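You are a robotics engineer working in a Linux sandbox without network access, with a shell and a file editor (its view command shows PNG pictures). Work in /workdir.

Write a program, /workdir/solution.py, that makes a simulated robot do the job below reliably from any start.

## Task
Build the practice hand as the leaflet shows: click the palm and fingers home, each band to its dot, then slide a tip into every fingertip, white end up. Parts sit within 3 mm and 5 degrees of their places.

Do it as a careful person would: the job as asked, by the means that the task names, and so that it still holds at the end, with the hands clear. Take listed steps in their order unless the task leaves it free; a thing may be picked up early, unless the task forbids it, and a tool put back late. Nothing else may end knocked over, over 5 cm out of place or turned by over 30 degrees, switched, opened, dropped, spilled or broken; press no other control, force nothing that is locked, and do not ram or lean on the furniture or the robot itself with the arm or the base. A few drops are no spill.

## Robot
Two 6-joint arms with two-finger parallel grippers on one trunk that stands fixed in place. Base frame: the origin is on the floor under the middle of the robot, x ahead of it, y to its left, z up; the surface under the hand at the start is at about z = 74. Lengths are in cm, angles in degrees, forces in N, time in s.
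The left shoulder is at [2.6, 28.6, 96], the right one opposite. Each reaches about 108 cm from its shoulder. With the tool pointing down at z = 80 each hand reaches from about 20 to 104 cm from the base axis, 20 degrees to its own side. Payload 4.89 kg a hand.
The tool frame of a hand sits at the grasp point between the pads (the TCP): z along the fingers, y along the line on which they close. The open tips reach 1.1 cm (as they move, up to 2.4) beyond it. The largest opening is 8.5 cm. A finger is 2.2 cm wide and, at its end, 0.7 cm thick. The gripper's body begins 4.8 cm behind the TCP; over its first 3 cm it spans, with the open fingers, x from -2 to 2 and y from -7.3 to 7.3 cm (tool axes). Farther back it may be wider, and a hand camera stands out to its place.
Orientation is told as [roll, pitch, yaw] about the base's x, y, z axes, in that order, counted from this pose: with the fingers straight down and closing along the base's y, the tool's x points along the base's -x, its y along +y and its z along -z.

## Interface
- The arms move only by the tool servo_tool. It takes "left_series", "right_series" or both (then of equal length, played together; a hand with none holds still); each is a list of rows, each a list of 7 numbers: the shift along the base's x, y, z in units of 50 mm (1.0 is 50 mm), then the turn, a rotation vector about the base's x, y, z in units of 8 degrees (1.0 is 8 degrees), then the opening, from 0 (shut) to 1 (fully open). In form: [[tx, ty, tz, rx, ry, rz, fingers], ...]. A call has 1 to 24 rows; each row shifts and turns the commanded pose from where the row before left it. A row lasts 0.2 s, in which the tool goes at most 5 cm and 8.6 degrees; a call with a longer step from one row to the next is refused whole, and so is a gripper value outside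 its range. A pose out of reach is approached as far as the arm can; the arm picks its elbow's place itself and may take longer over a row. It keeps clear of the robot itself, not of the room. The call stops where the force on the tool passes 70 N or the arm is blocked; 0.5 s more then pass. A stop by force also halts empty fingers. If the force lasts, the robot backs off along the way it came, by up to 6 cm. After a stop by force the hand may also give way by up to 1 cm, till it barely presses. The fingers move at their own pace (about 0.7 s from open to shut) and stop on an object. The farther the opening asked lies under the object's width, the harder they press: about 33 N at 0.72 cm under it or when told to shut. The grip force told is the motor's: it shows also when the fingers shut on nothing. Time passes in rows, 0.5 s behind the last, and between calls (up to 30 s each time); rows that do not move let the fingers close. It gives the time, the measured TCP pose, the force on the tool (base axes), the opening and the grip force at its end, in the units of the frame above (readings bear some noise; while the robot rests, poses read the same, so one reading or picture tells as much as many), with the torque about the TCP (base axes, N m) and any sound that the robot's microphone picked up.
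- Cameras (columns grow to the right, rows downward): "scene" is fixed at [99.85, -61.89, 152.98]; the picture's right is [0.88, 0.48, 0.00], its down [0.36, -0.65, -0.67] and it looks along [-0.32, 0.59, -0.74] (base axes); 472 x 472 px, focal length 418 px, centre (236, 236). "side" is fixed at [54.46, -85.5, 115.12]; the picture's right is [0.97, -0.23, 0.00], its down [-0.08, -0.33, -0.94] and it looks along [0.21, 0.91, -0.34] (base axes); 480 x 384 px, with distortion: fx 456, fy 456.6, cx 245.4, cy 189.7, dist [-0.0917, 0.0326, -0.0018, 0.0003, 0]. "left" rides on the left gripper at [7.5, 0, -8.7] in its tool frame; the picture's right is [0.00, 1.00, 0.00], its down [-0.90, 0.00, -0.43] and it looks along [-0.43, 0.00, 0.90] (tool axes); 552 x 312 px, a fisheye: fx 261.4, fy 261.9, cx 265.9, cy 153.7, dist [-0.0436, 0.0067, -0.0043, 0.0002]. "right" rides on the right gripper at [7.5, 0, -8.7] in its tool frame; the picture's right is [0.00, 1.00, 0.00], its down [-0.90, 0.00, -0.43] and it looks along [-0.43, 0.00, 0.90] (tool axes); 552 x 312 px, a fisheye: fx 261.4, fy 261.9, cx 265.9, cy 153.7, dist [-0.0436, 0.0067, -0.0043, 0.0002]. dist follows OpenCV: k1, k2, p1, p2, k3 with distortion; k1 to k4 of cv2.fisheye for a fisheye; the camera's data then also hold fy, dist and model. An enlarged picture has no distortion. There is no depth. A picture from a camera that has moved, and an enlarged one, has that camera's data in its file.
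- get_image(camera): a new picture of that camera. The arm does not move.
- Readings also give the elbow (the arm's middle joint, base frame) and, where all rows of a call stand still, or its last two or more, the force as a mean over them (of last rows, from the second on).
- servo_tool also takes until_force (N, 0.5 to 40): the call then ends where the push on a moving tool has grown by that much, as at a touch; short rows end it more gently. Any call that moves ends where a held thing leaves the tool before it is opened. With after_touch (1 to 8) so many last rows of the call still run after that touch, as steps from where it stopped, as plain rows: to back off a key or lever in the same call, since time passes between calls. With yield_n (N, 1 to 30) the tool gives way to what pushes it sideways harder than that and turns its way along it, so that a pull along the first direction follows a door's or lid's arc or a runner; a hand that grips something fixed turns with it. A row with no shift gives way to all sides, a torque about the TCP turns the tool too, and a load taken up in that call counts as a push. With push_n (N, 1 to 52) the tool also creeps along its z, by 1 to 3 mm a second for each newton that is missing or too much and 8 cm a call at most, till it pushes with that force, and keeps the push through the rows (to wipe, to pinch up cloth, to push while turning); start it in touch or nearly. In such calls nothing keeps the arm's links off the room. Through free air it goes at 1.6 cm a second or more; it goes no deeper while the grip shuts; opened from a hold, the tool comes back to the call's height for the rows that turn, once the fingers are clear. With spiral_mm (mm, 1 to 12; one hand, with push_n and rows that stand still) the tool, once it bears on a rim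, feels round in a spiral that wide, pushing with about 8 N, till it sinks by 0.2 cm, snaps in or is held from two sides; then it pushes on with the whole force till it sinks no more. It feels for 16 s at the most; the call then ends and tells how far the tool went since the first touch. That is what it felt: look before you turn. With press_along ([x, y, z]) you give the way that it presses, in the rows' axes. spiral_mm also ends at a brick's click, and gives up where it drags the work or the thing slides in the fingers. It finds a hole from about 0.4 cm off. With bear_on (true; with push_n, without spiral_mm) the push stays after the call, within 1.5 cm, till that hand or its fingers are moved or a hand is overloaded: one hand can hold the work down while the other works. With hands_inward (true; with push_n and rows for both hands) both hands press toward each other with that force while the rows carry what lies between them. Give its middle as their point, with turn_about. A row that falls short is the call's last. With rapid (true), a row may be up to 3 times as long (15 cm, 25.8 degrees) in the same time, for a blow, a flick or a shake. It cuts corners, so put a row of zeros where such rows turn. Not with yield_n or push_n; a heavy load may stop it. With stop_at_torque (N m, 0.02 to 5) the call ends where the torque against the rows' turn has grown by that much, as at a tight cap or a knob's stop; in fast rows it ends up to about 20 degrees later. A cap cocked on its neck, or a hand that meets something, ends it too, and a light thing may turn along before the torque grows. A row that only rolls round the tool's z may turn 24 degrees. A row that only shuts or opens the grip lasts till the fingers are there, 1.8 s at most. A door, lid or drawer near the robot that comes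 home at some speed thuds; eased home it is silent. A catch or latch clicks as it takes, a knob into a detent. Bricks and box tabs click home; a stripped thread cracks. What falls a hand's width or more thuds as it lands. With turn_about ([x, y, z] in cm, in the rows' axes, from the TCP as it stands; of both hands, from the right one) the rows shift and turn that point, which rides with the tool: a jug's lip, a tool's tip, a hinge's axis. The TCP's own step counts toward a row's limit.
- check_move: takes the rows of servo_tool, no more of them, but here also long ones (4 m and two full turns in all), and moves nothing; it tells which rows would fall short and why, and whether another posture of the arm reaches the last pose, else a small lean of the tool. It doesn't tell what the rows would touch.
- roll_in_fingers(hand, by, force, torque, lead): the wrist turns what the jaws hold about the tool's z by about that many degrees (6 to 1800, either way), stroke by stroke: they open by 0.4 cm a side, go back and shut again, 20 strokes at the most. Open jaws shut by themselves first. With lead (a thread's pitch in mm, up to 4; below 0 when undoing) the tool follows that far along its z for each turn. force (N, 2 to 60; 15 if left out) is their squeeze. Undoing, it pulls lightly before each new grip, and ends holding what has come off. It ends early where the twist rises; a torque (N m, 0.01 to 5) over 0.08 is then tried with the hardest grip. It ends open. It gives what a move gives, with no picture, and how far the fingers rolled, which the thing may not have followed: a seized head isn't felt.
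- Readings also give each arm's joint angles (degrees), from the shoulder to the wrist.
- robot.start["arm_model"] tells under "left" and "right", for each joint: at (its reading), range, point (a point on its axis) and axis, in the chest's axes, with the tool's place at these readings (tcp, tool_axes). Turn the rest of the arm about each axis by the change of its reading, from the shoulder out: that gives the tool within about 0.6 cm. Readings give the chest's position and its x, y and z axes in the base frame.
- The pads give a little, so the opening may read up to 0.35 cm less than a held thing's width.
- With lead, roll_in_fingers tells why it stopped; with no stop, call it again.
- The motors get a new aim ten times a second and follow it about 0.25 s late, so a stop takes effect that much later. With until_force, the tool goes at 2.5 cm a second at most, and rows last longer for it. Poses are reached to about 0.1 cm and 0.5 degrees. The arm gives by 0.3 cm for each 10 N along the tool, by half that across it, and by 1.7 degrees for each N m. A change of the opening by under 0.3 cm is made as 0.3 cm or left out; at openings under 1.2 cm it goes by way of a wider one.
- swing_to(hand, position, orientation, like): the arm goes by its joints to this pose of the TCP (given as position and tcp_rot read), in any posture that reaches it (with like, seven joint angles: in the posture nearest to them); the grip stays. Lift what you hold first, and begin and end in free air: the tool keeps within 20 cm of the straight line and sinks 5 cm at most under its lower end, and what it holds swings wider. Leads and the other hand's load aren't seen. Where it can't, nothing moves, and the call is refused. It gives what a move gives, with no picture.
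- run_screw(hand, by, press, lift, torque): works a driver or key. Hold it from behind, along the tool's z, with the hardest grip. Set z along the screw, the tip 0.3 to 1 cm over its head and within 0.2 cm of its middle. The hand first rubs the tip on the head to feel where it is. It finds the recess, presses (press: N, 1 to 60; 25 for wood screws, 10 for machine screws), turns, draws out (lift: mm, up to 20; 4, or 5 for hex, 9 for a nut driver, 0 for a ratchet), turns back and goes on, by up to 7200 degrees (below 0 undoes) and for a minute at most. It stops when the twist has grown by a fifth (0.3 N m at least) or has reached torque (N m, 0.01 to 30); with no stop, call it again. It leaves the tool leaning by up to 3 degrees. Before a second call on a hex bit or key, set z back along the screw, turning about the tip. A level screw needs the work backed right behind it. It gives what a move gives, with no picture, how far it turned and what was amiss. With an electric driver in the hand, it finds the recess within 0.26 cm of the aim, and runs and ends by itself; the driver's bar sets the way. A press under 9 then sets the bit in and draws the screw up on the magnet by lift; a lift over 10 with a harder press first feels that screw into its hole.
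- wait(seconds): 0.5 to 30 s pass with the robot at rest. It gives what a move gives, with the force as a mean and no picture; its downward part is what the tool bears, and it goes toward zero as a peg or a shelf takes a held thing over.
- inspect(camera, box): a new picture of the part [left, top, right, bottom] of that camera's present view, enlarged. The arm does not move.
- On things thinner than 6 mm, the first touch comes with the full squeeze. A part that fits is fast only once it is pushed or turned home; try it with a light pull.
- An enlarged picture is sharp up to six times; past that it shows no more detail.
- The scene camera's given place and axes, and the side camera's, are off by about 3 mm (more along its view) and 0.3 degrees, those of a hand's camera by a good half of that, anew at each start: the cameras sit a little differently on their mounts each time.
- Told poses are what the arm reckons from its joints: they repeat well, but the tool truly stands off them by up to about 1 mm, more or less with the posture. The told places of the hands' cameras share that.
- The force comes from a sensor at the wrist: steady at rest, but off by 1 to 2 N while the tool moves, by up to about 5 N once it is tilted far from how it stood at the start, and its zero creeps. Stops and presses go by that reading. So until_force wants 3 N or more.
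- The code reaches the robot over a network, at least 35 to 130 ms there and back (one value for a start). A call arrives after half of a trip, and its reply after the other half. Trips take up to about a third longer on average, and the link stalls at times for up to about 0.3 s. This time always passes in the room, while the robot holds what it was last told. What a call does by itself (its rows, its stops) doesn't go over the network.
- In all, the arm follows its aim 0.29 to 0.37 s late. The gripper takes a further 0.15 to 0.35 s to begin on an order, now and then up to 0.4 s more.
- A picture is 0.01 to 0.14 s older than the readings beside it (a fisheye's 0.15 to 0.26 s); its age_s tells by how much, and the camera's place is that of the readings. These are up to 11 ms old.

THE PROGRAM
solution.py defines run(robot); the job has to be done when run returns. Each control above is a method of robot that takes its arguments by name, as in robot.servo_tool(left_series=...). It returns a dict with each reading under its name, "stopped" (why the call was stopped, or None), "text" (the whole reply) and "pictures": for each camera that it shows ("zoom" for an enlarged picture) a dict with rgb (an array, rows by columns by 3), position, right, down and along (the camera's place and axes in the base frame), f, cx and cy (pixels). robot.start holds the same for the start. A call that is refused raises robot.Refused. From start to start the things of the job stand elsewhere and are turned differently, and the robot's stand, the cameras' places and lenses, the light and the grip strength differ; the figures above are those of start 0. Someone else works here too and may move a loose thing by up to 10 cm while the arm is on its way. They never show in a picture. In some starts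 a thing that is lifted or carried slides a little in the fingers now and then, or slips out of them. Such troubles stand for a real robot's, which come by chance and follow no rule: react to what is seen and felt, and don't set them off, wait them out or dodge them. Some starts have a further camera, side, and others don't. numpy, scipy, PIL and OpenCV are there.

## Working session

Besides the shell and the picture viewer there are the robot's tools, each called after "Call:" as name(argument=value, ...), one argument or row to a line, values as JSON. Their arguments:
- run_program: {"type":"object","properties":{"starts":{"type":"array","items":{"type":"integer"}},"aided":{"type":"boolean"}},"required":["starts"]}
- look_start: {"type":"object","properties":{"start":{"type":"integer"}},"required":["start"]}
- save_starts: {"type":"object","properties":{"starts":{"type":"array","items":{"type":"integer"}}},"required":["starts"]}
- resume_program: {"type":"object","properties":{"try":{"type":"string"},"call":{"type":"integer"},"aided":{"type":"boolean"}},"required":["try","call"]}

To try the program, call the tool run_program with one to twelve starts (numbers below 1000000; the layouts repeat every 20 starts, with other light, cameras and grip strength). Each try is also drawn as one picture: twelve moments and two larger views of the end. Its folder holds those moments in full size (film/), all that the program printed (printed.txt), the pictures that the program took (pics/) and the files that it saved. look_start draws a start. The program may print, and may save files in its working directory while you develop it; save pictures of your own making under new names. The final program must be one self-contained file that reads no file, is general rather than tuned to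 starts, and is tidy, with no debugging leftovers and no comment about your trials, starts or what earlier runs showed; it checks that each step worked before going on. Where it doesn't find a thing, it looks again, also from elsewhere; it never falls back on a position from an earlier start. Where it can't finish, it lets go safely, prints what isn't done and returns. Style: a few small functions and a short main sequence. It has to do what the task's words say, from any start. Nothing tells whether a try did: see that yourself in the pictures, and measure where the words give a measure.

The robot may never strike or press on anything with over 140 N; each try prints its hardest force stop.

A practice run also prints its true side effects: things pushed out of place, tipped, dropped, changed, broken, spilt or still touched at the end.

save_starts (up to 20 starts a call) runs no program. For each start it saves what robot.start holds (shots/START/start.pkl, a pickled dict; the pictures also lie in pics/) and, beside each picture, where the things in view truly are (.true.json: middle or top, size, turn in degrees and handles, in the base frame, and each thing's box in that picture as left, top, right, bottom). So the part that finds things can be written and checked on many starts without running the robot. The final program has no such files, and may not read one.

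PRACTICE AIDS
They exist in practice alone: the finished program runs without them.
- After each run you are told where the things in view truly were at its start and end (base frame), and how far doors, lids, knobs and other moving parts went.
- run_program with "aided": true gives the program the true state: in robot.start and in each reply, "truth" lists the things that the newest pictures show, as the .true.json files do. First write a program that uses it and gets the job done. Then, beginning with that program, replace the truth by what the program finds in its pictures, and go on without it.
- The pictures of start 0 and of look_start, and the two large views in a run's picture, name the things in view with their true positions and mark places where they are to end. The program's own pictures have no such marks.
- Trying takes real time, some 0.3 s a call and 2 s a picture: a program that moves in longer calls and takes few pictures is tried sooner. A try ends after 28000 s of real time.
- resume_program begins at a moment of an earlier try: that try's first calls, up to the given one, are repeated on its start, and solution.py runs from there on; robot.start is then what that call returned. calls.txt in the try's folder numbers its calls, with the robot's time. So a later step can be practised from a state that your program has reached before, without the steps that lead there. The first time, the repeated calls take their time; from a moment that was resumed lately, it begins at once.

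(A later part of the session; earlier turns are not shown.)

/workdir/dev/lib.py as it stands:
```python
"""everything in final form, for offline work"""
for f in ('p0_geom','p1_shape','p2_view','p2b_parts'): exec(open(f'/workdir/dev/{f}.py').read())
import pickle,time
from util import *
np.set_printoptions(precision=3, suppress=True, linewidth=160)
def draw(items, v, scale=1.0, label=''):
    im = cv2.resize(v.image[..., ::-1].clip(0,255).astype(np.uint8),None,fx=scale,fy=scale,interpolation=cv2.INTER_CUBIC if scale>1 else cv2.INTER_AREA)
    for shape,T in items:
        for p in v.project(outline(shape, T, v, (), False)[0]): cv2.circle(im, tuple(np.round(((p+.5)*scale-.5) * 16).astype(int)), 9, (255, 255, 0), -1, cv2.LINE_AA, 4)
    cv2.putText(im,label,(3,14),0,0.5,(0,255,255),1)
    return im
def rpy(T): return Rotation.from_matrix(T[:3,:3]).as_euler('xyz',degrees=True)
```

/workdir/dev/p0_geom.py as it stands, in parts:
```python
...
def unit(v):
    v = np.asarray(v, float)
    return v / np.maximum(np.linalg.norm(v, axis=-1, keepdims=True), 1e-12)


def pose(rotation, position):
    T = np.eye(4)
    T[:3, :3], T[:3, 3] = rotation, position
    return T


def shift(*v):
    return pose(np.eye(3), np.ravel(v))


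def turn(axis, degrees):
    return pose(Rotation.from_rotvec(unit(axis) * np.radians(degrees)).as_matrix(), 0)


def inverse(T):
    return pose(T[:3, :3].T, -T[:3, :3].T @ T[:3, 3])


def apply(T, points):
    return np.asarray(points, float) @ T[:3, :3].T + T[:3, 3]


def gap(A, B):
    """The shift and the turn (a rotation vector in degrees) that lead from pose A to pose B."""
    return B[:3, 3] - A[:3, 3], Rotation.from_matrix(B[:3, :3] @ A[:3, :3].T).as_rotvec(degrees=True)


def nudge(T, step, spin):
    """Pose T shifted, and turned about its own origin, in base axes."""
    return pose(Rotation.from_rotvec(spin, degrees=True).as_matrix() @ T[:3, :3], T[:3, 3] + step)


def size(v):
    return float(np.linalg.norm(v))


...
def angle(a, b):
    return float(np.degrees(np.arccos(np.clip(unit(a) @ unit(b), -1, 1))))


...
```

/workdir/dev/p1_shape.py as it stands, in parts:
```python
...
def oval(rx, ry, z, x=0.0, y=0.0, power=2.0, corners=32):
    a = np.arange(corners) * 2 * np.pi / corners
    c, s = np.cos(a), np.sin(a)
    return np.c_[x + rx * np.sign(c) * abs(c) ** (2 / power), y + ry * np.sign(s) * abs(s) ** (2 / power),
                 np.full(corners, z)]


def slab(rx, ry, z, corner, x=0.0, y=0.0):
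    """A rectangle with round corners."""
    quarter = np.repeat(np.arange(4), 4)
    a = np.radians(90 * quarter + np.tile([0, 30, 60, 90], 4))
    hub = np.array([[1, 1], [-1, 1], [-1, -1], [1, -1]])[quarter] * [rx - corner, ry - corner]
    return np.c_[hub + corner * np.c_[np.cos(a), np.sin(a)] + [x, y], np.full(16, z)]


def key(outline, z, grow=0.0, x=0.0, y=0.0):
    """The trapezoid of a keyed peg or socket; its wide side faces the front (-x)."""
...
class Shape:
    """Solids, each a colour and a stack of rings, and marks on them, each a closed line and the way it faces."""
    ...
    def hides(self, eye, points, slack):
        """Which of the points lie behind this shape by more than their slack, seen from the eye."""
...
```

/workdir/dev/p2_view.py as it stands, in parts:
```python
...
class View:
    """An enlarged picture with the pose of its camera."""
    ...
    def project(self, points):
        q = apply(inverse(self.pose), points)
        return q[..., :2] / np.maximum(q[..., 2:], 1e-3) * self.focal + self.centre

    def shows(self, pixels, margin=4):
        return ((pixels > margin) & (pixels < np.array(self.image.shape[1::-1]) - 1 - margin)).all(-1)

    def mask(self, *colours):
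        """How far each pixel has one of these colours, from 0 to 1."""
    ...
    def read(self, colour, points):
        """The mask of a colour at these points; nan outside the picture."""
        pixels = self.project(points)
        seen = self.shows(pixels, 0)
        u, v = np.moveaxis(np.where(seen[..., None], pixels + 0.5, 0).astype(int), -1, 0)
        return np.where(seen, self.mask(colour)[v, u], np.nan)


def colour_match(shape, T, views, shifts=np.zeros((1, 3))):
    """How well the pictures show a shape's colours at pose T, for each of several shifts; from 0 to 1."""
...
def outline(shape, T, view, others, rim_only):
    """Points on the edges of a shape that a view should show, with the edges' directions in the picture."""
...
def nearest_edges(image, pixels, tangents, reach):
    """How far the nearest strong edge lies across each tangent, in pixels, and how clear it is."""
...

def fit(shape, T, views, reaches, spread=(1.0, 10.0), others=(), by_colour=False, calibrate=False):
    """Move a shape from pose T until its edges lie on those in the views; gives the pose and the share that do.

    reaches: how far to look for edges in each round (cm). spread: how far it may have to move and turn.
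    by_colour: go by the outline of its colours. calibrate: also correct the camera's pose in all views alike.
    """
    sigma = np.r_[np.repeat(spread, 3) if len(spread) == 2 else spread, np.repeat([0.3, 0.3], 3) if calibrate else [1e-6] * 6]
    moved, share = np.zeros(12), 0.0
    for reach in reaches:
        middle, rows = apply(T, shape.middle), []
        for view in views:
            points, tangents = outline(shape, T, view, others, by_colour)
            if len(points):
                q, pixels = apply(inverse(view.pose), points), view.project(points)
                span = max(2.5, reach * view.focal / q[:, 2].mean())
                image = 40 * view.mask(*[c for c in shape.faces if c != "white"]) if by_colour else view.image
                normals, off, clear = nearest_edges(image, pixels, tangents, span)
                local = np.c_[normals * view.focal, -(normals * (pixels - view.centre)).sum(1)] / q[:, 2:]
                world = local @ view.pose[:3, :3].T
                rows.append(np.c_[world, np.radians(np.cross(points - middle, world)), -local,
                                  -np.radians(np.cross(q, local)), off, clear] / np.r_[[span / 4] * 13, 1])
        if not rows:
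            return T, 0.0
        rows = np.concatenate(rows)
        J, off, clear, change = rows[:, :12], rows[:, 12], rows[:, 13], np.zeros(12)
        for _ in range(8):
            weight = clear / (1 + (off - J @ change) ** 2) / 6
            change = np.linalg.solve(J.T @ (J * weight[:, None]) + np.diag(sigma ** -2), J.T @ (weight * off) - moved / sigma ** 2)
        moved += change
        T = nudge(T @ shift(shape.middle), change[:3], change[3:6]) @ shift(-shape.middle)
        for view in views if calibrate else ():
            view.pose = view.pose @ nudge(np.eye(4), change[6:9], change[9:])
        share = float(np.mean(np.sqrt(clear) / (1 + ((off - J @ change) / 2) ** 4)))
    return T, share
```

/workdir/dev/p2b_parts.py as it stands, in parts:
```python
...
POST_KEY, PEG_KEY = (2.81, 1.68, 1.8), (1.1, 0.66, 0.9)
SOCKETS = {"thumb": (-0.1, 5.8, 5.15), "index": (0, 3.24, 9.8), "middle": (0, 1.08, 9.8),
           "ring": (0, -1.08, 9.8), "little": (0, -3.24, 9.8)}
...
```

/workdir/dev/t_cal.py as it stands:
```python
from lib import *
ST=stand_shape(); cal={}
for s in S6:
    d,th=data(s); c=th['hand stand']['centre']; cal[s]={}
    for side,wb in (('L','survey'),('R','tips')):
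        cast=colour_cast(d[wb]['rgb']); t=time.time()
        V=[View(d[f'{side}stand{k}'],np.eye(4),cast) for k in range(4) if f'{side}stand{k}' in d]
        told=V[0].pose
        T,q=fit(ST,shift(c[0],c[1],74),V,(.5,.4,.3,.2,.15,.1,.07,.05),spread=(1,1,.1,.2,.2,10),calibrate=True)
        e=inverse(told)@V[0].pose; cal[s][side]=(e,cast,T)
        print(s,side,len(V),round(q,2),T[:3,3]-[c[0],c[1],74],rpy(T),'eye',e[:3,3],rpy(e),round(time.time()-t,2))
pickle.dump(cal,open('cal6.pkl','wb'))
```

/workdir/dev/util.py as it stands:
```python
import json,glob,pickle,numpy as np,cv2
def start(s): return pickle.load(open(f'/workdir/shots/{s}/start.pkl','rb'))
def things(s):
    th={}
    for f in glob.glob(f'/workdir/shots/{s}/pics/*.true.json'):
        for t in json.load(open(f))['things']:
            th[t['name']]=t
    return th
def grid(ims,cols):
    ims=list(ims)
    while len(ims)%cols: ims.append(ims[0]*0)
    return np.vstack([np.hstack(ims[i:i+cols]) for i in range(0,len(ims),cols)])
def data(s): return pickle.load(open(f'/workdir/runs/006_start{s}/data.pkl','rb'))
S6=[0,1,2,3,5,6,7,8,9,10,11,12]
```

```bash
cd /workdir/dev; python - <<'E'
s=open('p2_view.py').read()
i=s.index('def fit(')
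s=s[:i]+'''def fit(shape, T, views, reaches, spread=(1.0, 10.0), others=(), by_colour=False, calibrate=False):
    """Move a shape from pose T until its edges lie on those in the views; gives the pose and the share that do.

    reaches: how far to look for edges in each round (cm). spread: how far it may have to move and turn.
    by_colour: go by the outline of its colours. calibrate: also correct the camera's pose in all views alike.
    Each picture may also slide a little by itself, since the arm's readings are not exact.
    """
    mount = [0.12, 0.12, 0.35, 0.12, 0.12, 0.12] if calibrate else [1e-6] * 6
    sigma = np.r_[np.repeat(spread, 6 // len(spread)), mount, [0.025] * 2 * len(views)]
    moved, share = np.zeros(len(sigma)), 0.0
    for reach in reaches:
        middle, rows = apply(T, shape.middle), []
        for i, view in enumerate(views):
            points, tangents = outline(shape, T, view, others, by_colour)
            if len(points):
                q, own = apply(inverse(view.pose), points), slice(12 + 2 * i, 14 + 2 * i)
                scale = view.focal / q[:, 2].mean()
                pixels, span = view.project(points) + scale * moved[own], max(2.5, reach * scale)
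                image = 40 * view.mask(*[c for c in shape.faces if c != "white"]) if by_colour else view.image
                normals, off, clear = nearest_edges(image, pixels, tangents, span)
                local = np.c_[normals * view.focal, -(normals * (pixels - view.centre)).sum(1)] / q[:, 2:]
                world, J = local @ view.pose[:3, :3].T, np.zeros((len(q), len(sigma)))
                J[:, :12] = np.c_[world, np.radians(np.cross(points - middle, world)), -local, -np.radians(np.cross(q, local))]
                J[:, own] = scale * normals
                rows.append((J * 4 / span, off * 4 / span, clear))
        if not rows:
            return T, 0.0
        (J, off, clear), change = map(np.concatenate, zip(*rows)), np.zeros(len(sigma))
        for _ in range(8):
            weight = clear / (1 + (off - J @ change) ** 2) / 6
            change = np.linalg.solve(J.T @ (J * weight[:, None]) + np.diag(sigma ** -2), J.T @ (weight * off) - moved / sigma ** 2)
        moved += change
        T = nudge(T @ shift(shape.middle), change[:3], change[3:6]) @ shift(-shape.middle)
        for view in views if calibrate else ():
            view.pose = view.pose @ nudge(np.eye(4), change[6:9], change[9:12])
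        share = float(np.mean(np.sqrt(clear) / (1 + ((off - J @ change) / 2) ** 4)))
    return T, share
'''
open('p2_view.py','w').write(s)
E
python t_cal.py
```

```text
0 L 4 0.83 [ 0.012  0.08  -0.018] [-0.007  0.03   0.072] eye [-0.043 -0.23  -0.225] [-0.022  0.036 -0.012] 0.08
0 R 4 0.84 [-0.068  0.061  0.016] [ 0.042 -0.022 -0.011] eye [-0.001  0.215 -0.139] [-0.012 -0.09  -0.084] 0.09
1 L 4 0.81 [ 0.012 -0.076 -0.045] [-0.044 -0.004 -0.069] eye [-0.081 -0.081  0.167] [ 0.07  -0.037 -0.013] 0.08
1 R 4 0.85 [-0.019 -0.068  0.033] [-0.045  0.015 -0.094] eye [-0.    -0.118 -0.191] [0.081 0.081 0.011] 0.07
2 L 4 0.8 [ 0.093 -0.039 -0.043] [ 0.054 -0.016  0.072] eye [ 0.099 -0.056  0.084] [ 0.044 -0.032 -0.013] 0.08
2 R 4 0.88 [-0.1   -0.101 -0.057] [-0.048  0.109  0.088] eye [ 0.034 -0.264 -0.045] [0.015 0.063 0.006] 0.07
3 L 4 0.87 [-0.055 -0.085 -0.11 ] [-0.025  0.041 -0.111] eye [ 0.053 -0.032  0.131] [0.061 0.051 0.029] 0.08
3 R 4 0.89 [-0.068  0.019  0.017] [-0.012  0.047 -0.172] eye [ 0.061 -0.023  0.078] [-0.107  0.022 -0.08 ] 0.08
5 L 4 0.83 [ 0.037  0.051 -0.041] [-0.004  0.018 -0.119] eye [-0.071  0.004  0.385] [ 0.041 -0.02  -0.048] 0.08
5 R 2 0.83 [ 0.02  -0.006 -0.008] [ 0.027  0.031 -0.079] eye [-0.089 -0.021 -0.132] [-0.013 -0.023  0.006] 0.04
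6 L 4 0.81 [-0.13  -0.02   0.057] [-0.052  0.126 -0.019] eye [ 0.12  -0.033  0.243] [-0.087  0.069  0.006] 0.08
6 R 4 0.82 [-0.021  0.075  0.104] [-0.054 -0.014  0.141] eye [-0.068 -0.12  -0.05 ] [-0.177  0.041  0.037] 0.08
7 L 4 0.85 [-0.04   0.05  -0.073] [-0.008 -0.012 -0.178] eye [-0.025  0.015 -0.453] [ 0.066  0.027 -0.042] 0.07
7 R 4 0.86 [ 0.066 -0.056 -0.069] [-0.051 -0.025  0.013] eye [ 0.039 -0.032  0.174] [0.15  0.153 0.118] 0.07
8 L 4 0.86 [-0.031 -0.107 -0.082] [-0.035  0.016  0.026] eye [-0.01   0.015  0.633] [-0.101 -0.018  0.033] 0.07
8 R 4 0.87 [-0.073 -0.016  0.032] [-0.028 -0.023  0.047] eye [0.06  0.114 0.075] [-0.025  0.069  0.022] 0.07
9 L 4 0.84 [ 0.009  0.128 -0.001] [-0.018  0.062 -0.052] eye [-0.02   0.015  0.346] [-0.166  0.003  0.002] 0.07
9 R 4 0.85 [ 0.046 -0.029  0.021] [-0.08   0.012 -0.037] eye [0.025 0.048 0.391] [-0.076  0.069  0.032] 0.07
10 L 4 0.84 [-0.017  0.016 -0.033] [-0.077 -0.02   0.107] eye [-0.167 -0.046  0.301] [0.007 0.073 0.082] 0.07
10 R 4 0.86 [ 0.076  0.064 -0.002] [-0.055 -0.066  0.068] eye [ 0.174  0.028 -0.145] [-0.007 -0.05  -0.024] 0.07
11 L 4 0.81 [ 0.103 -0.008 -0.064] [-0.054 -0.058 -0.025] eye [-0.044 -0.031 -0.079] [-0.013 -0.048 -0.034] 0.07
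11 R 4 0.85 [ 0.109 -0.075 -0.052] [-0.059 -0.042  0.116] eye [ 0.091 -0.116  0.029] [ 0.096 -0.028  0.067] 0.07
12 L 4 0.85 [-0.043 -0.061 -0.063] [-0.006  0.082 -0.184] eye [-0.106 -0.034 -0.629] [ 0.058  0.002 -0.014] 0.07
12 R 4 0.86 [-0.055  0.02   0.089] [-0.019 -0.005 -0.025] eye [0.171 0.201 0.128] [-0.059 -0.092 -0.116] 0.07
```

```bash
cd /workdir/dev; cat >> p2b_parts.py <<'E'


PALM_RINGS = [(0, 1.85, 2.3, 2), (1.3, 1.8, 2.3, 2), (2.7, 1.8, 2.7, 2.2), (4.1, 1.8, 3.6, 2.4), (6, 1.7, 4.1, 2.6),
              (8.2, 1.45, 4.4, 3), (9.55, 1.28, 4.5, 3.5), (9.8, 1.12, 4.35, 4)]  # height, half depth, half width, squareness
LOBE_RINGS = [(1.2, .5, .5, 0.2, 1.9), (2.4, 1.1, 1.2, 0.1, 2.9), (3.6, 1.2, 1.4, 0.1, 4.3), (4.6, 1.15, 1.35, 0, 5.5),
              (5.15, 1.05, 1.15, -0.1, 5.8)]  # height, half depth, half width, x, y


def palm_shape():
    body = [oval(a, b, z, power=power) for z, a, b, power in PALM_RINGS]
    lobe = [oval(a, b, z, x, y, corners=24) for z, a, b, x, y in LOBE_RINGS]
    marks = [(key(PEG_KEY, z - sunk, 0.15 - sunk, x, y), Z) for x, y, z in SOCKETS.values() for sunk in (0, 0.12)]
    return Shape([("skin", body), ("skin", lobe)], marks + [(key(POST_KEY, 0, 0.1), -Z)])
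E
cat > p2c_find.py <<'E'


# ---------------------------------------------------------------- finding things

COARSE, FINE = (1.0, 0.7, 0.5, 0.35), (0.25, 0.18, 0.12, 0.08, 0.05)


def resting(shape, tilt, level):
    """The pose of a shape, tilted so, that rests at a level with its middle over the origin."""
    return shift(*-apply(tilt, shape.middle)[:2], level - apply(tilt, shape.corners)[:, 2].min()) @ tilt


def guesses(shape, rests, views, area, count, yaws=range(0, 360, 12), step=0.5):
    """The poses, from a grid over an area (x from, to, y from, to), at which the views show a shape's colours best."""
    grid = np.mgrid[area[0]:area[1]:step, area[2]:area[3]:step, 0:1].reshape(3, -1).T
    found = []
    for rest in rests:
        heart = grid + apply(rest, shape.middle)
        votes = sum(np.nan_to_num(view.read(colour, heart)) for view in views for colour in shape.faces if colour != "white")
        shifts = grid[votes > 0.4 * max(votes.max(), 1)]
        for yaw in yaws if len(shifts) else ():
            scores = colour_match(shape, turn(Z, yaw) @ rest, views, shifts)
            found.append((scores.max(), shift(shifts[scores.argmax()]) @ turn(Z, yaw) @ rest))
    chosen = []
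    for score, T in sorted(found, key=lambda f: -f[0]):
        if len(chosen) < count and all(size(gap(T, other)[0]) > 4 or size(gap(T, other)[1]) > 25 for _, other in chosen):
            chosen.append((score, T))
    return chosen
E
sed -i "s/'p2b_parts')/'p2b_parts','p2c_find')/" lib.py
cat >> lib.py <<'E'
def views6(s,names,side='L'):
    e,cast,_=pickle.load(open('/workdir/dev/cal6.pkl','rb'))[s][side]; d=data(s)[0]
    return [View(d[n],e,cast) for n in names if n in d]
E
cat > t_palm.py <<'E'
from lib import *
P=palm_shape(); ims=[]; out={}
rests=[resting(P,t,74.3) for t in (np.eye(4),turn(Y,-90),turn(Y,90))]
for s in S6:
    V=views6(s,['palm0','palm1','palm2']); c=np.array(data(s)[1]['practice palm']['centre']); t=time.time()
    G=guesses(P,rests,V,(c[0]-8,c[0]+8,c[1]-8,c[1]+8),4); t1=time.time()-t
    R=[]
    for sc,T in G:
        T,_=fit(P,T,V,COARSE,spread=(1,15),by_colour=True); T,q=fit(P,T,V,FINE); R.append((q*colour_match(P,T,V)[0],q,sc,T))
    print(s,len(V),[np.round(r[:3],2).tolist() for r in R],round(t1,1),round(time.time()-t,1))
    T=max(R,key=lambda r:r[0])[3]; out[s]=T; print('   ',apply(T,P.middle)-c,angle(T[:3,2],Z),data(s)[1]['practice palm']['tilt'])
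    ims.append(draw([(P,T)],V[1],.6,str(s)))
pickle.dump(out,open('palm6.pkl','wb'))
cv2.imwrite('../v/a.png',grid(ims,4))
E
python t_palm.py
```

```text
0 3 [[0.48, 0.49, 0.95], [0.16, 0.18, 0.87], [0.08, 0.1, 0.87], [0.13, 0.15, 0.86]] 0.3 0.5
    [-0.022  0.092  0.101] 89.22763388514913 87
1 3 [[0.29, 0.3, 0.98], [0.15, 0.17, 0.91], [0.08, 0.1, 0.89], [0.1, 0.12, 0.89]] 0.3 0.5
    [-0.081 -0.093  0.034] 96.97600447207002 101
2 3 [[0.41, 0.43, 0.94], [0.1, 0.13, 0.93], [0.14, 0.15, 0.93], [0.14, 0.15, 0.92]] 0.3 0.5
    [0.041 0.007 0.298] 97.99970760300705 94
3 3 [[0.52, 0.57, 0.94], [0.38, 0.44, 0.9], [0.1, 0.15, 0.62], [0.07, 0.12, 0.62]] 0.2 0.4
    [-0.009 -0.129 -0.07 ] 0.5081975703222952 0
5 3 [[0.42, 0.44, 0.95], [0.24, 0.27, 0.91], [0.11, 0.13, 0.9], [0.08, 0.09, 0.88]] 0.3 0.5
    [-0.002 -0.188  0.232] 94.11306031203097 94
6 3 [[0.33, 0.34, 0.95], [0.15, 0.18, 0.91], [0.14, 0.16, 0.91], [0.12, 0.15, 0.9]] 0.3 0.5
    [-0.335 -0.009  0.323] 98.49603741358112 99
7 3 [[0.49, 0.5, 0.92], [0.09, 0.11, 0.88], [0.15, 0.17, 0.87], [0.09, 0.1, 0.87]] 0.3 0.5
    [-0.093  0.051  0.1  ] 88.22469512404687 88
8 3 [[0.43, 0.45, 0.98], [0.13, 0.16, 0.91], [0.1, 0.11, 0.88], [0.13, 0.16, 0.88]] 0.3 0.5
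    [-0.17   0.054  0.096] 100.81367737687114 101
9 3 [[0.13, 0.15, 0.94], [0.07, 0.09, 0.93], [0.37, 0.4, 0.91], [0.16, 0.19, 0.89]] 0.3 0.5
    [0.01  0.164 0.348] 98.71224458468218 94
10 3 [[0.35, 0.36, 0.95], [0.12, 0.12, 0.95], [0.12, 0.13, 0.94], [0.14, 0.15, 0.92]] 0.3 0.5
    [-0.136 -0.192  0.189] 94.71744279920036 94
11 3 [[0.43, 0.44, 0.96], [0.2, 0.22, 0.93], [0.15, 0.18, 0.9], [0.07, 0.08, 0.89]] 0.3 0.5
    [ 0.088 -0.058  0.132] 95.09832965873194 94
12 3 [[0.17, 0.19, 0.93], [0.11, 0.13, 0.92], [0.43, 0.46, 0.91], [0.16, 0.18, 0.91]] 0.3 0.5
    [-0.056 -0.056  0.298] 98.61962989066093 95
```

View /workdir/v/a.png

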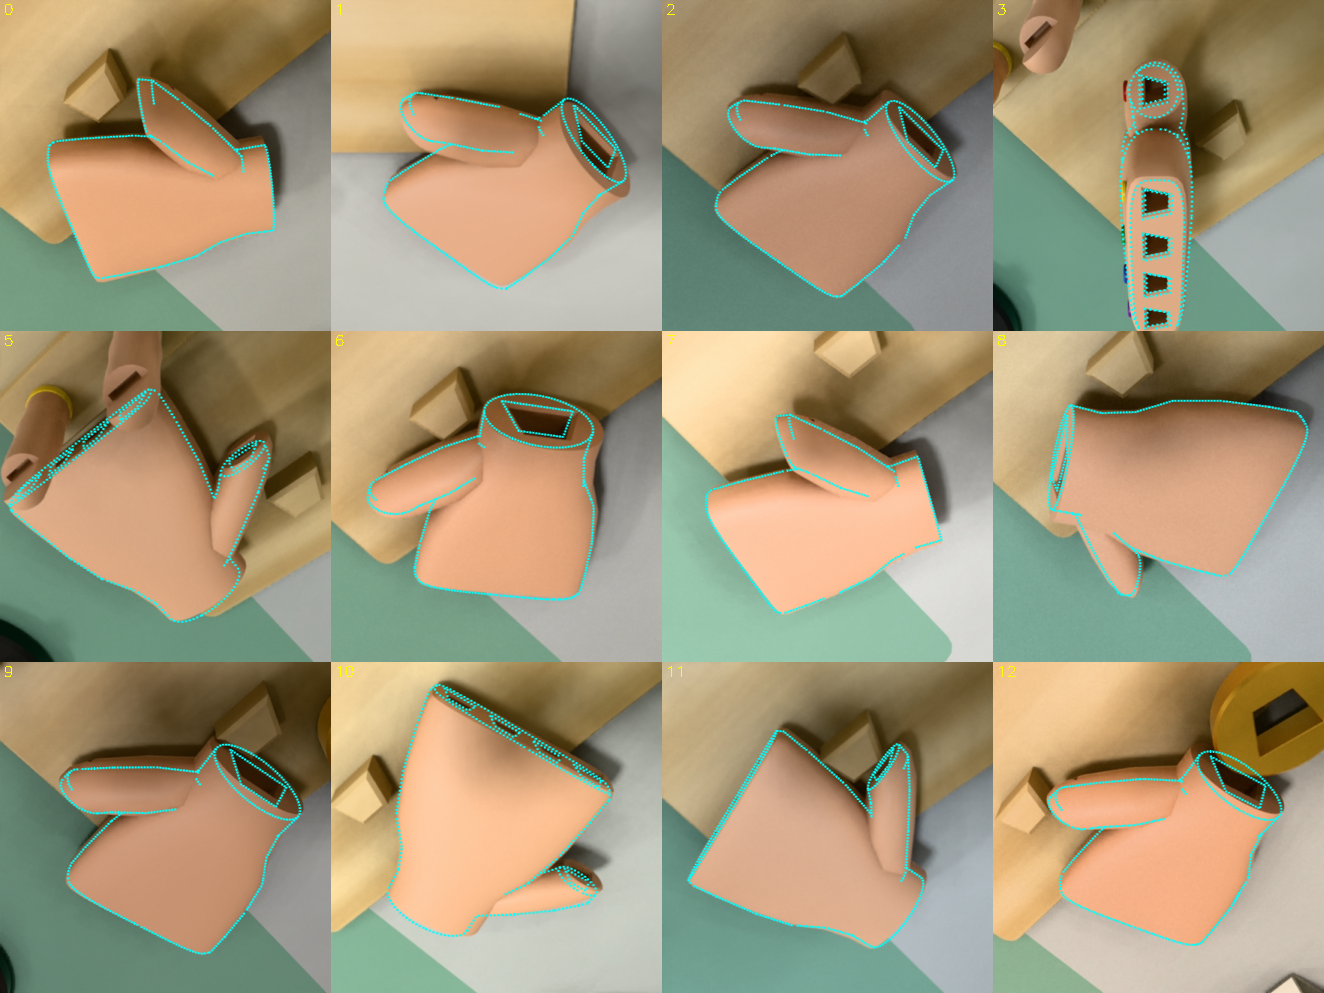

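```bash
cd /workdir/dev; cat > shapefit.py <<'E'
"""joint fit of shape parameters over several groups of views (development only)"""
from lib import *
def samp(shape,T,v,others=()):
    eye = apply(inverse(T), v.pose[:3, 3]); E = shape.edges
    to = unit(eye - E[:, 0]); f1, f2 = (E[:, 2] * to).sum(1), (E[:, 3] * to).sum(1)
    idx = np.nonzero((f1 * f2 < 0) | (shape.sharp & (np.maximum(f1, f2) > 0.15)))[0]
    a, b = v.project(apply(T, E[idx, 0])), v.project(apply(T, E[idx, 1]))
    L = np.linalg.norm(b - a, axis=1); cum = np.r_[0, np.cumsum(L)]
    s = np.arange(2, cum[-1], 5); k = np.searchsorted(cum, s, 'right') - 1
    t = (s - cum[k]) / L[k]; e = idx[k]
    P = E[e, 0] + t[:, None] * (E[e, 1] - E[e, 0]); tan = (b - a)[k] / L[k, None]
    uv = v.project(apply(T, P)); ok = v.shows(uv) & ~shape.hides(eye, P, np.where(shape.marked[e], .25, .1))
    for sh,To in others: ok &= ~sh.hides(apply(inverse(To), v.pose[:3,3]), apply(inverse(To)@T,P), .05)
    return e[ok], t[ok], uv[ok], tan[ok]
def shapefit(build,p,free,groups,reaches,psig=.3,bsig=(1,1,1,10,10,10)):
    """groups: list of [T, views(, others)]"""
    p=dict(p); p0=dict(p); n=len(free); sg=np.array([psig.get(k,psig['*']) if isinstance(psig,dict) else psig for k in free])
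    slid={}
    for reach in reaches:
        sh=build(p); dE=[(build({**p,k:p[k]+1e-3}).edges[:,:2]-sh.edges[:,:2])/1e-3 for k in free]
        nv=sum(len(g[1]) for g in groups); N=n+6*len(groups)+2*nv; rows=[]; iv=0; mv=np.zeros(N); mv[:n]=[p[k]-p0[k] for k in free]
        for gi,g in enumerate(groups):
            T=g[0]
            for v in g[1]:
                e,t,uv,tan=samp(sh,T,v,g[2] if len(g)>2 else ()); o=n+6*len(groups)+2*iv; mv[o:o+2]=slid.get(iv,0); iv+=1
                if not len(e): continue
                P=apply(T,sh.edges[e,0]*(1-t[:,None])+sh.edges[e,1]*t[:,None]); q=apply(inverse(v.pose),P); sc=v.focal/q[:,2].mean(); span=max(2.5,reach*sc)
                nr,off,cl=nearest_edges(v.image,uv+sc*mv[o:o+2],tan,span)
                w=(np.c_[nr*v.focal,-(nr*(uv-v.centre)).sum(1)]/q[:,2:])@v.pose[:3,:3].T; J=np.zeros((len(e),N),np.float32); wl=w@T[:3,:3]
                for k in range(n): J[:,k]=((dE[k][e,0]*(1-t[:,None])+dE[k][e,1]*t[:,None])*wl).sum(1)
                J[:,n+6*gi:n+6*gi+6]=np.c_[w,np.radians(np.cross(P-T[:3,3],w))]; J[:,o:o+2]=sc*nr
                rows.append((J*4/span,off*4/span,cl))
        J,off,cl=map(np.concatenate,zip(*rows)); sig=np.r_[sg,np.tile(bsig,len(groups)),[.025]*2*nv]; d=np.zeros(N)
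        for _ in range(6):
            w=cl/(1+(off-J@d)**2)/6; d=np.linalg.solve(J.T@(J*w[:,None].astype(np.float32))+np.diag(sig**-2.),J.T@(w*off)-mv/sig**2)
        for k,x in zip(free,d): p[k]+=x
        for gi,g in enumerate(groups): g[0]=nudge(g[0],d[n+6*gi:n+6*gi+3],d[n+6*gi+3:n+6*gi+6])
        for i in range(nv): o=n+6*len(groups)+2*i; slid[i]=mv[o:o+2]+d[o:o+2]
    print('share',np.mean(np.sqrt(cl)/(1+((off-J@d)/2)**4)).round(3),'slid rms',np.sqrt(np.mean(np.square(list(slid.values())))).round(3))
    return p
E
cat > m_palm3.py <<'E'
from shapefit import *
NB=8;NL=6
def build(p):
    body=[oval(p[f'a{i}'],p[f'b{i}'],p[f'z{i}'],p[f'x{i}'],p[f'y{i}'],p[f'p{i}']) for i in range(NB)]
    lobe=[apply(shift(p[f'lx{i}'],p[f'ly{i}'],p[f'lz{i}'])@turn(X,-10*p[f'lt{i}']),oval(p[f'la{i}'],p[f'lb{i}'],0,corners=24)) for i in range(NL)]
    K=(p['kf'],p['kb'],p['kd']); H=p[f'z{NB-1}']; marks=[]
    for x,y,z in [(p['sx'],p['sy']+k*p['sp'],H) for k in (1.5,.5,-.5,-1.5)]+[(p['tx'],p['ty'],p[f'lz{NL-1}'])]:
        marks+=[(key(K,z,0,x,y),Z),(key(K,z-p['gz'],-p['g'],x,y),Z)]
    W=(p['wf'],p['wb'],p['wd']); marks+=[(key(W,0,0,p['wx'],p['wy']),-Z)]
    return Shape([('skin',body),('skin',lobe)],marks)
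p={}
for i,(z,a,b,pw) in enumerate([(0,1.85,2.5,2),(1.3,1.8,2.45,2),(2.7,1.8,2.8,2.2),(4.1,1.8,3.6,2.4),(6,1.7,4.1,2.6),(8.2,1.45,4.4,3),(9.55,1.28,4.5,3.5),(9.8,1.12,4.35,4)]):
    p.update({f'z{i}':z,f'a{i}':a,f'b{i}':b,f'p{i}':pw,f'x{i}':0,f'y{i}':0})
for i,(z,x,y,a,b,t) in enumerate([(1.7,0.1,1.9,1.1,.8,3),(2.4,0.1,2.9,1.35,1.1,2),(3.4,0.1,4.1,1.4,1.3,1),(4.2,0,5.1,1.3,1.35,0),(4.8,0,5.65,1.15,1.25,0),(5.15,-.1,5.8,1.05,1.15,0)]):
    p.update({f'lz{i}':z,f'lx{i}':x,f'ly{i}':y,f'la{i}':a,f'lb{i}':b,f'lt{i}':t})
p.update(kf=1.53,kb=1.0,kd=1.2,sx=0,sy=0,sp=2.15,tx=-.1,ty=5.8,g=.12,gz=.12,wf=3.04,wb=1.8,wd=1.975,wx=0,wy=0)
if __name__=='__main__':
    Ts=pickle.load(open('palm6.pkl','rb'))
    G=[[Ts[s],views6(s,['palm0','palm1','palm2'])] for s in S6]
    eye=pickle.load(open('eye4L.pkl','rb'))
    G.append([pickle.load(open('palmT4.pkl','rb')),[View(pickle.load(open(f'../runs/004_start4/palm{k}.pkl','rb')),eye,np.ones(3)) for k in (0,5,6,7)]])
    free=[k for k in p if k not in('z0','sx','sy','lt5','wx','wy') and k[0] not in 'xy']
    sg={'*':.3}; sg.update({f'p{i}':.6 for i in range(NB)}); sg.update({f'lt{i}':1 for i in range(NL)})
    for R in ((.4,.4,.3,.3,.25,.2),(.3,.2,.2,.15,.15,.1,.1),(.15,.1,.08,.06,.05,.05)):
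        p=shapefit(build,p,free,G,R,sg)
    for i in range(NB): print([round(float(p[k+str(i)]),2) for k in 'zabp'])
    for i in range(NL): print([round(float(p['l'+k+str(i)]),2) for k in 'zabxyt'])
    print({k:round(float(v),3) for k,v in p.items() if not k[-1].isdigit()})
    pickle.dump((p,[g[0] for g in G]),open('palmfit.pkl','wb')); sh=build(p)
    print([round(angle(g[0][:3,2],Z),1) for g in G]); print(np.ptp(sh.corners,axis=0),sh.middle)
    cv2.imwrite('../v/a.png',grid([draw([(sh,G[i][0])],G[i][1][j],.9) for i,j in ((1,1),(4,0),(5,1),(8,1),(12,0),(12,3))],3))
E
time python m_palm3.py
```

```text
share 0.912 slid rms 0.012
share 0.872 slid rms 0.014
share 0.838 slid rms 0.016
[0.0, 1.91, 2.6, 2.2]
[1.22, 1.9, 2.66, 2.22]
[2.61, 1.85, 3.01, 2.3]
[4.21, 1.75, 3.8, 2.61]
[6.19, 1.6, 4.25, 2.99]
[8.22, 1.45, 4.51, 3.57]
[9.45, 1.3, 4.55, 4.79]
[9.81, 1.11, 4.4, 4.45]
[1.45, 1.02, 0.51, -0.0, 2.27, 4.53]
[2.41, 1.47, 1.66, 0.0, 2.93, 0.07]
[3.62, 1.45, 1.71, -0.0, 4.24, 0.7]
[4.06, 1.41, 1.56, -0.0, 4.77, 1.37]
[4.66, 1.34, 1.66, 0.0, 5.37, 0.06]
[5.21, 1.15, 1.16, 0.0, 5.8, 0.0]
{'kf': 1.47, 'kb': 0.887, 'kd': 1.187, 'sx': 0.0, 'sy': 0.0, 'sp': 2.2, 'tx': -0.002, 'ty': 5.803, 'g': 0.121, 'gz': 0.124, 'wf': 3.443, 'wb': 2.008, 'wd': 2.271, 'wx': 0.0, 'wy': 0.0}
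[86.6, 100.7, 94.0, 0.0, 94.0, 98.8, 87.7, 101.1, 94.0, 94.1, 94.3, 94.9, 0.1]
[ 3.822 11.586  9.809] [0.    1.24  4.904]
real	0m9.023s
user	0m17.251s
sys	0m0.323s
```

View /workdir/v/a.png

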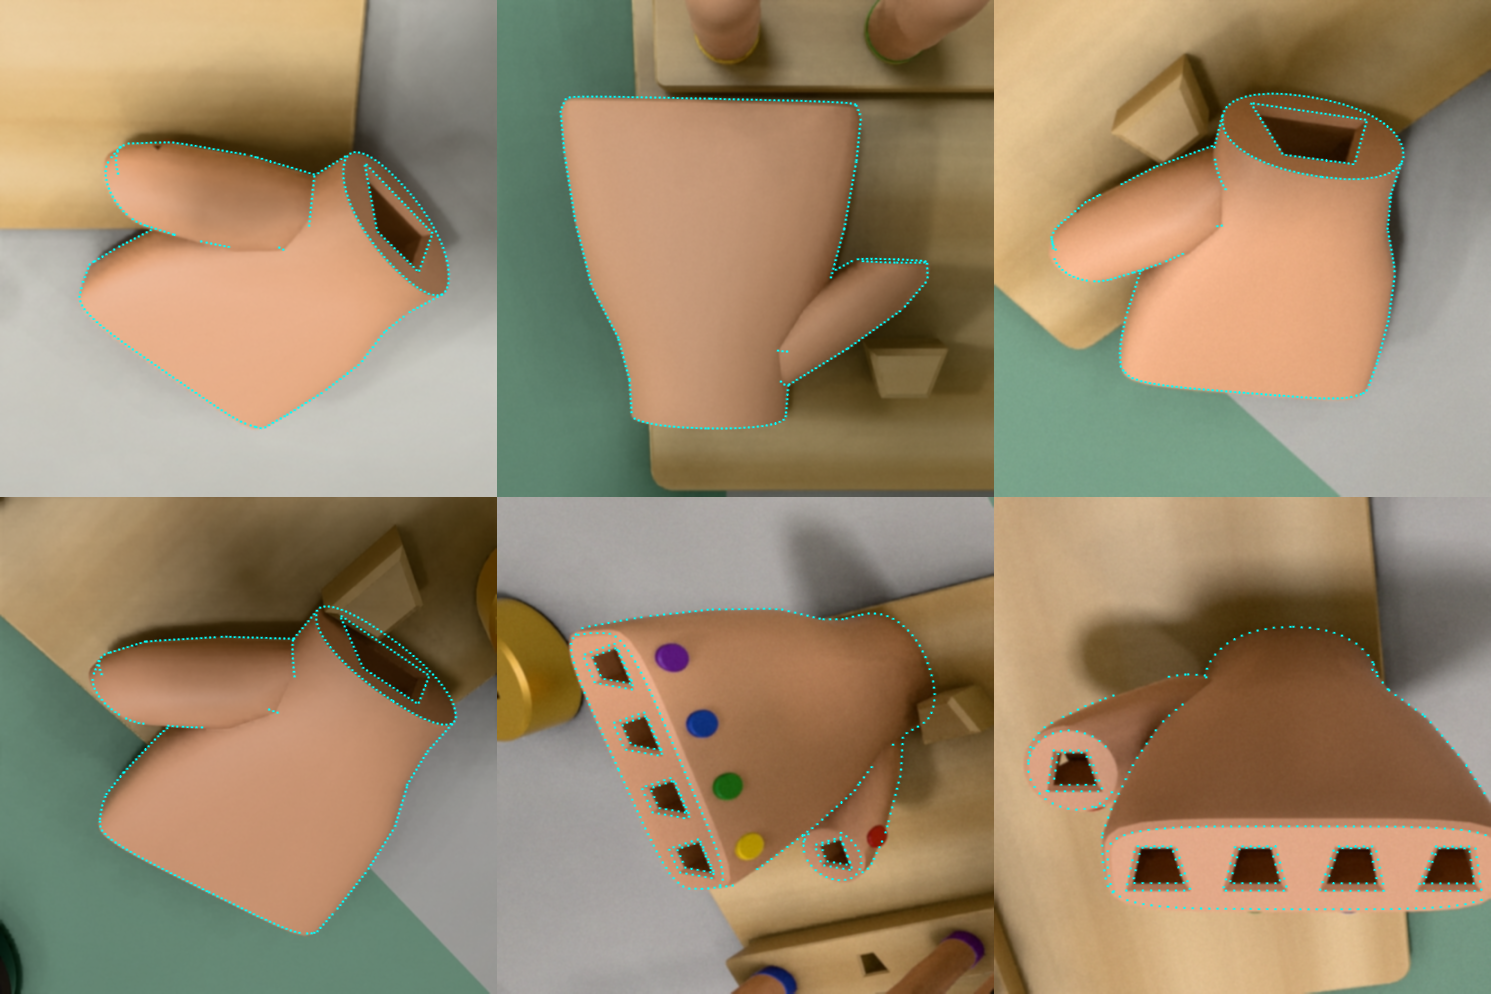

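```bash
cd /workdir/dev; cat > m_palm4.py <<'E'
from m_palm3 import *
import m_palm3
p,Ts=pickle.load(open('palmfit.pkl','rb'))
m_palm3.NL=5
for i,(z,y,a,b) in enumerate([(1.2,1.9,1.0,.8),(2.4,2.93,1.47,1.66),(3.6,4.24,1.45,1.7),(4.6,5.35,1.34,1.64),(5.2,5.8,1.15,1.15)]): p.update({f'lz{i}':z,f'lx{i}':0,f'ly{i}':y,f'la{i}':a,f'lb{i}':b,f'lt{i}':0})
for i,z in enumerate((0,1.2,2.6,4.2,6.2,8.2,9.5,9.8)): p[f'z{i}']=z
G=[[T,views6(s,['palm0','palm1','palm2'])] for s,T in zip(S6,Ts)]
eye=pickle.load(open('eye4L.pkl','rb'))
G.append([Ts[-1],[View(pickle.load(open(f'../runs/004_start4/palm{k}.pkl','rb')),eye,np.ones(3)) for k in (0,5,6,7)]])
free=[k for k in p if (k[0] in 'abp' or k[:2] in('la','lb','ly','lz')) and k[-1]!='5' or k in('a5','b5','p5','z6')]
free=[k for k in free if k!='lz4']
for R in ((.2,.15,.15,.1,.1),(.15,.1,.08,.06,.05,.05)): p=shapefit(build,p,free,G,R,.4)
print([tuple(round(float(p[k+str(i)]),2) for k in 'zabp') for i in range(8)])
print([tuple(round(float(p['l'+k+str(i)]),2) for k in 'zaby') for i in range(5)])
pickle.dump({s:g[0] for s,g in zip(S6,G)},open('palm6.pkl','wb'))
E
python m_palm4.py
cat > m_board.py <<'E'
from shapefit import *
def build(p):
    plate=[slab(p['X'],p['Y'],z,p['c']) for z in (0,.8)]
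    rack=[slab(p['rx'],p['ry'],z,p['rc'],p['x'],p['y']) for z in (.8,p['h'])]
    so=[('wood',plate),('wood',rack)]
    if 'px' in p:
        K=(p['kf'],p['kb'],p['kd']); so.append(('wood',[key(K,z,g,p['px'],p['py']) for z,g in ((.8,0),(p['ph']-.2,0),(p['ph'],-.2))]))
    return Shape(so)
out={}
for side,name,p,names in (('L','left',dict(X=10,Y=13,c=.8,rx=1.6,ry=12,rc=.3,x=-5.5,y=0,h=2.4,px=6,py=-3.5,ph=2.6,kf=2.7,kb=1.6,kd=1.7),['survey','index','ring','palm0','palm1','palm2','cuff1','thumb1']),
                          ('R','right',dict(X=5.5,Y=13,c=.8,rx=1.2,ry=12,rc=.3,x=2.3,y=0,h=2.2),['tips','tip0','tip1'])):
    G=[]
    for s in S6:
        t=data(s)[1][name+' practice hand parts board']; G.append([shift(*t['centre'][:2],74)@turn(Z,t['yaw']+90),views6(s,names,side)])
    for R in ((.6,.5,.4,.3),(.3,.2,.15,.1,.08)): p=shapefit(build,p,list(p),G,R,.4,bsig=(.1,.1,.1,.2,.2,.5))
    print({k:round(float(v),2) for k,v in p.items()}); sh=build(p); out[side]={s:g[0] for s,g in zip(S6,G)}
    ims=(ims if side=='R' else [])+[draw([(sh,G[1][0])],v,.8) for v in G[1][1][:3]]
pickle.dump(out,open('board6.pkl','wb'))
cv2.imwrite('../v/a.png',grid(ims,3))
for s in S6:
    print(s,apply(inverse(out['R'][s]),data(s)[1]['long french tip']['centre']),[apply(inverse(out['L'][s]),data(s)[1][n+' finger']['centre'])[:2].round(1) for n in ('index','middle','little','ring')])
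E
python m_board.py
```

```text
share 0.854 slid rms 0.014
share 0.825 slid rms 0.015
[(0.0, 1.91, 2.6, 2.2), (1.2, 1.9, 2.65, 2.22), (2.6, 1.85, 3.0, 2.3), (4.2, 1.76, 3.8, 2.6), (6.2, 1.59, 4.25, 3.0), (8.2, 1.45, 4.51, 3.63), (9.7, 1.26, 4.57, 4.43), (9.8, 1.08, 4.28, 4.73)]
[(1.17, 0.9, 0.62, 2.13), (2.4, 1.47, 1.67, 2.93), (3.7, 1.45, 2.05, 4.25), (4.64, 1.35, 1.69, 5.34), (5.2, 1.15, 1.16, 5.8)]
share 0.721 slid rms 0.011
share 0.623 slid rms 0.017
{'X': 9.97, 'Y': 12.99, 'c': 0.75, 'rx': 1.59, 'ry': 12.2, 'rc': 0.28, 'x': -5.46, 'y': 0.01, 'h': 2.34, 'px': 6.12, 'py': -3.73, 'ph': 2.63, 'kf': 2.44, 'kb': 1.13, 'kd': 1.26}
share 0.803 slid rms 0.013
share 0.642 slid rms 0.02
{'X': 5.44, 'Y': 12.96, 'c': 0.77, 'rx': 1.21, 'ry': 12.33, 'rc': -0.01, 'x': 2.52, 'y': -0.08, 'h': 2.09}
0 [-0.019  9.919  3.051] [array([ -5.5, -10. ]), array([-5.5, -5. ]), array([-5.4, -0. ]), array([-5.5, 10. ])]
1 [-0.14  10.029  3.094] [array([-5.5, -9.9]), array([-5.5, -4.9]), array([-5.5,  0.1]), array([-5.5, 10.1])]
2 [ 0.125 10.161  3.02 ] [array([ -5.5, -10. ]), array([-5.5, -5. ]), array([-5.6, -0. ]), array([-5.5, 10. ])]
3 [0.078 9.985 2.973] [array([-5.4, -9.9]), array([-5.4, -4.9]), array([-5.4,  0.1]), array([-5.5, 10.1])]
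5 [0.079 9.988 2.966] [array([ -5.5, -10.1]), array([-5.5, -5.1]), array([-5.5, -0.1]), array([-5.5,  9.9])]
6 [ 0.078 10.002  2.873] [array([ -5.3, -10. ]), array([-5.3, -5. ]), array([-5.3,  0. ]), array([-5.4, 10. ])]
7 [-0.071 10.057  3.084] [array([ -5.5, -10. ]), array([-5.4, -5. ]), array([-5.4, -0. ]), array([-5.5, 10. ])]
8 [ 0.058 10.049  2.952] [array([-5.5, -9.9]), array([-5.5, -4.9]), array([-5.5,  0.1]), array([-5.5, 10.1])]
9 [-0.065 10.03   3.068] [array([ -5.5, -10.1]), array([-5.5, -5.1]), array([-5.5, -0.1]), array([-5.4,  9.9])]
10 [-0.092  9.988  3.014] [array([ -5.5, -10. ]), array([-5.5, -5. ]), array([-5.5,  0. ]), array([-5.5, 10. ])]
11 [-0.099 10.083  3.02 ] [array([ -5.6, -10. ]), array([-5.6, -5. ]), array([-5.6, -0. ]), array([-5.6, 10. ])]
12 [0.009 9.998 2.904] [array([-5.4, -9.9]), array([-5.4, -4.9]), array([-5.4,  0. ]), array([-5.4, 10.1])]
```

View /workdir/v/a.png

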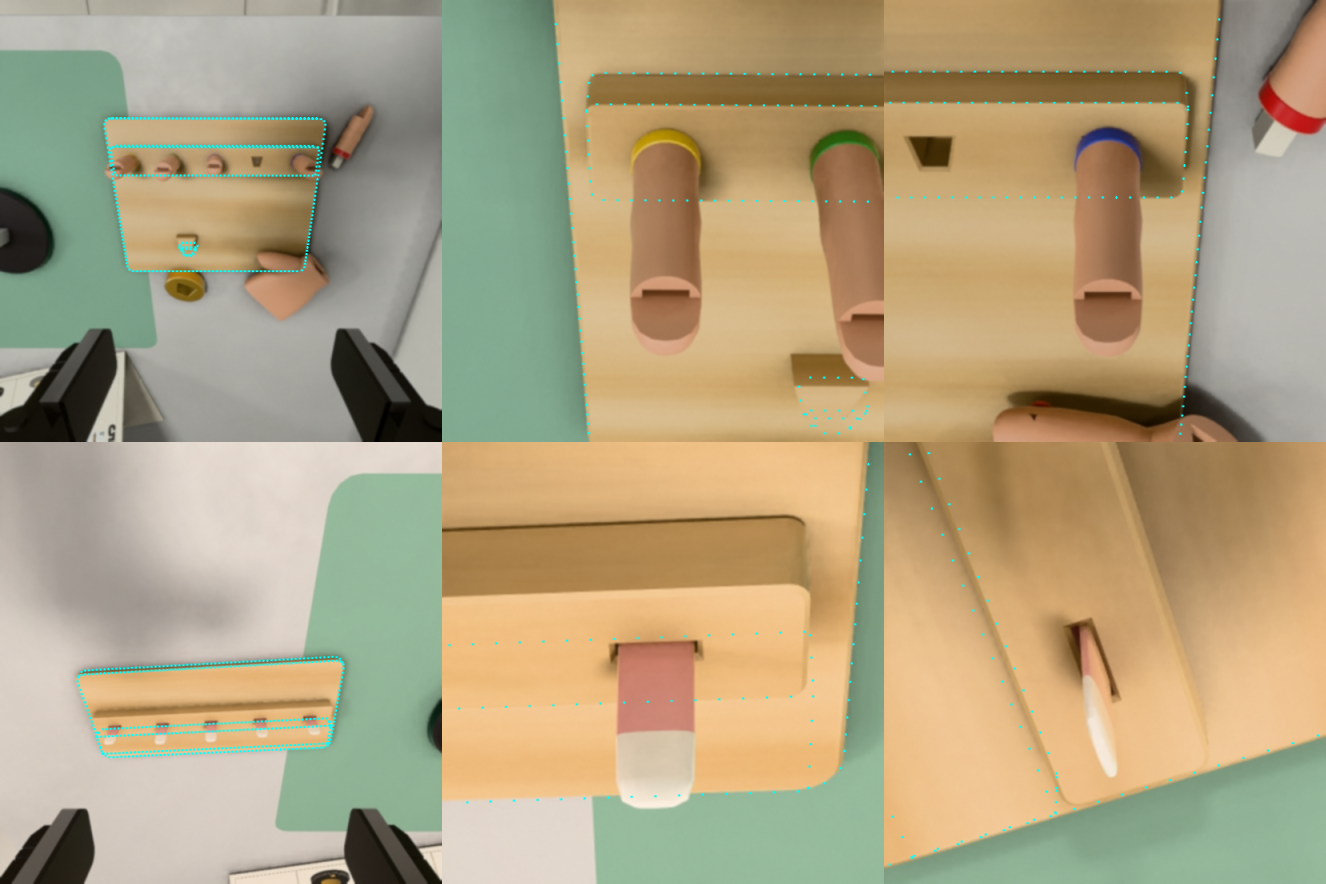

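```bash
cd /workdir/dev; sed -i "s/px=6,py=-3.5/px=5,py=-3.5/; s/x=2.3,y=0,h=2.2/x=0,y=0,h=2.2/; /^for s in S6:$/,\$d" m_board.py; python m_board.py
cat > m_tip.py <<'E'
from shapefit import *
def build(p):
    pink=[oval(p['t'],p['w'],z,power=p['pw'],corners=16) for z in (0,p['b'])]
    white=[oval(p['t']*f,w,z,power=p['pw'],corners=16) for z,w,f in ((p['b'],p['w'],1),(p['z1'],p['w'],1),(p['z2'],p['w2'],1),(4,p['w3'],p['f3']))]
    return Shape([('pink',pink),('white',white)])
p=dict(t=.1,w=.55,pw=3,b=2.75,z1=3.6,z2=3.88,w2=.47,w3=.3,f3=.8)
B=pickle.load(open('board6.pkl','rb'))['R']; RB=Shape([('wood',[slab(1.3,12.2,z,.3) for z in (.8,2.2)])])
G=[[B[s]@shift(0,10,1),views6(s,['tip0','tip1'],'R'),[(RB,B[s])]] for s in S6]
p=shapefit(build,p,['b'],G,(.3,.3,.2,.2,.1),.1,bsig=(.1,.1,.05,3,3,3))
for R in ((.2,.15,.1,.1),(.08,.06,.05,.04)): p=shapefit(build,p,list(p),G,R,{'*':.1,'pw':1},bsig=(.1,.1,.05,3,3,3))
print({k:round(float(v),3) for k,v in p.items()}); sh=build(p)
for s,g in zip(S6,G): r=inverse(B[s])@g[0]; print(s,r[:3,3],rpy(r))
ims=[draw([(sh,G[i][0])],v,1.6)[220:820,200:650] for i in (1,3) for v in G[i][1]]
cv2.imwrite('../v/a.png',grid(ims,4))
E
python m_tip.py
```

```text
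share 0.773 slid rms 0.011
share 0.699 slid rms 0.019
{'X': 9.97, 'Y': 12.99, 'c': 0.76, 'rx': 1.59, 'ry': 12.2, 'rc': 0.29, 'x': -5.46, 'y': 0.01, 'h': 2.33, 'px': 5.02, 'py': -4.0, 'ph': 2.62, 'kf': 2.7, 'kb': 1.62, 'kd': 1.73}
share 0.944 slid rms 0.01
share 0.858 slid rms 0.019
{'X': 5.45, 'Y': 12.96, 'c': 0.8, 'rx': 1.18, 'ry': 12.17, 'rc': 0.26, 'x': 0.04, 'y': -0.01, 'h': 2.12}
share 0.901 slid rms 0.007
share 0.907 slid rms 0.007
share 0.833 slid rms 0.009
{'t': 0.085, 'w': 0.549, 'pw': 4.674, 'b': 2.784, 'z1': 3.536, 'z2': 3.889, 'w2': 0.456, 'w3': 0.273, 'f3': 0.903}
0 [0.045 9.955 1.026] [-0.042 -1.8    0.124]
1 [0.028 9.979 1.05 ] [ 0.129 -1.887 -0.16 ]
2 [0.08  9.971 1.004] [-0.126 -1.927 -0.257]
3 [0.037 9.989 0.971] [-0.168 -1.808 -0.025]
5 [0.041 9.984 1.   ] [ 0.03  -1.772 -0.392]
6 [0.069 9.987 1.016] [ 0.352 -2.009 -0.421]
7 [0.044 9.965 1.043] [ 0.045 -1.787  0.216]
8 [0.051 9.996 0.982] [ 0.023 -1.904 -0.055]
9 [0.059 9.973 1.029] [-0.088 -2.007  0.28 ]
10 [0.083 9.998 0.96 ] [-0.121 -2.231  0.273]
11 [0.019 9.963 1.054] [ 0.19  -1.8   -0.213]
12 [0.051 9.98  0.997] [ 0.117 -1.631  0.217]
```

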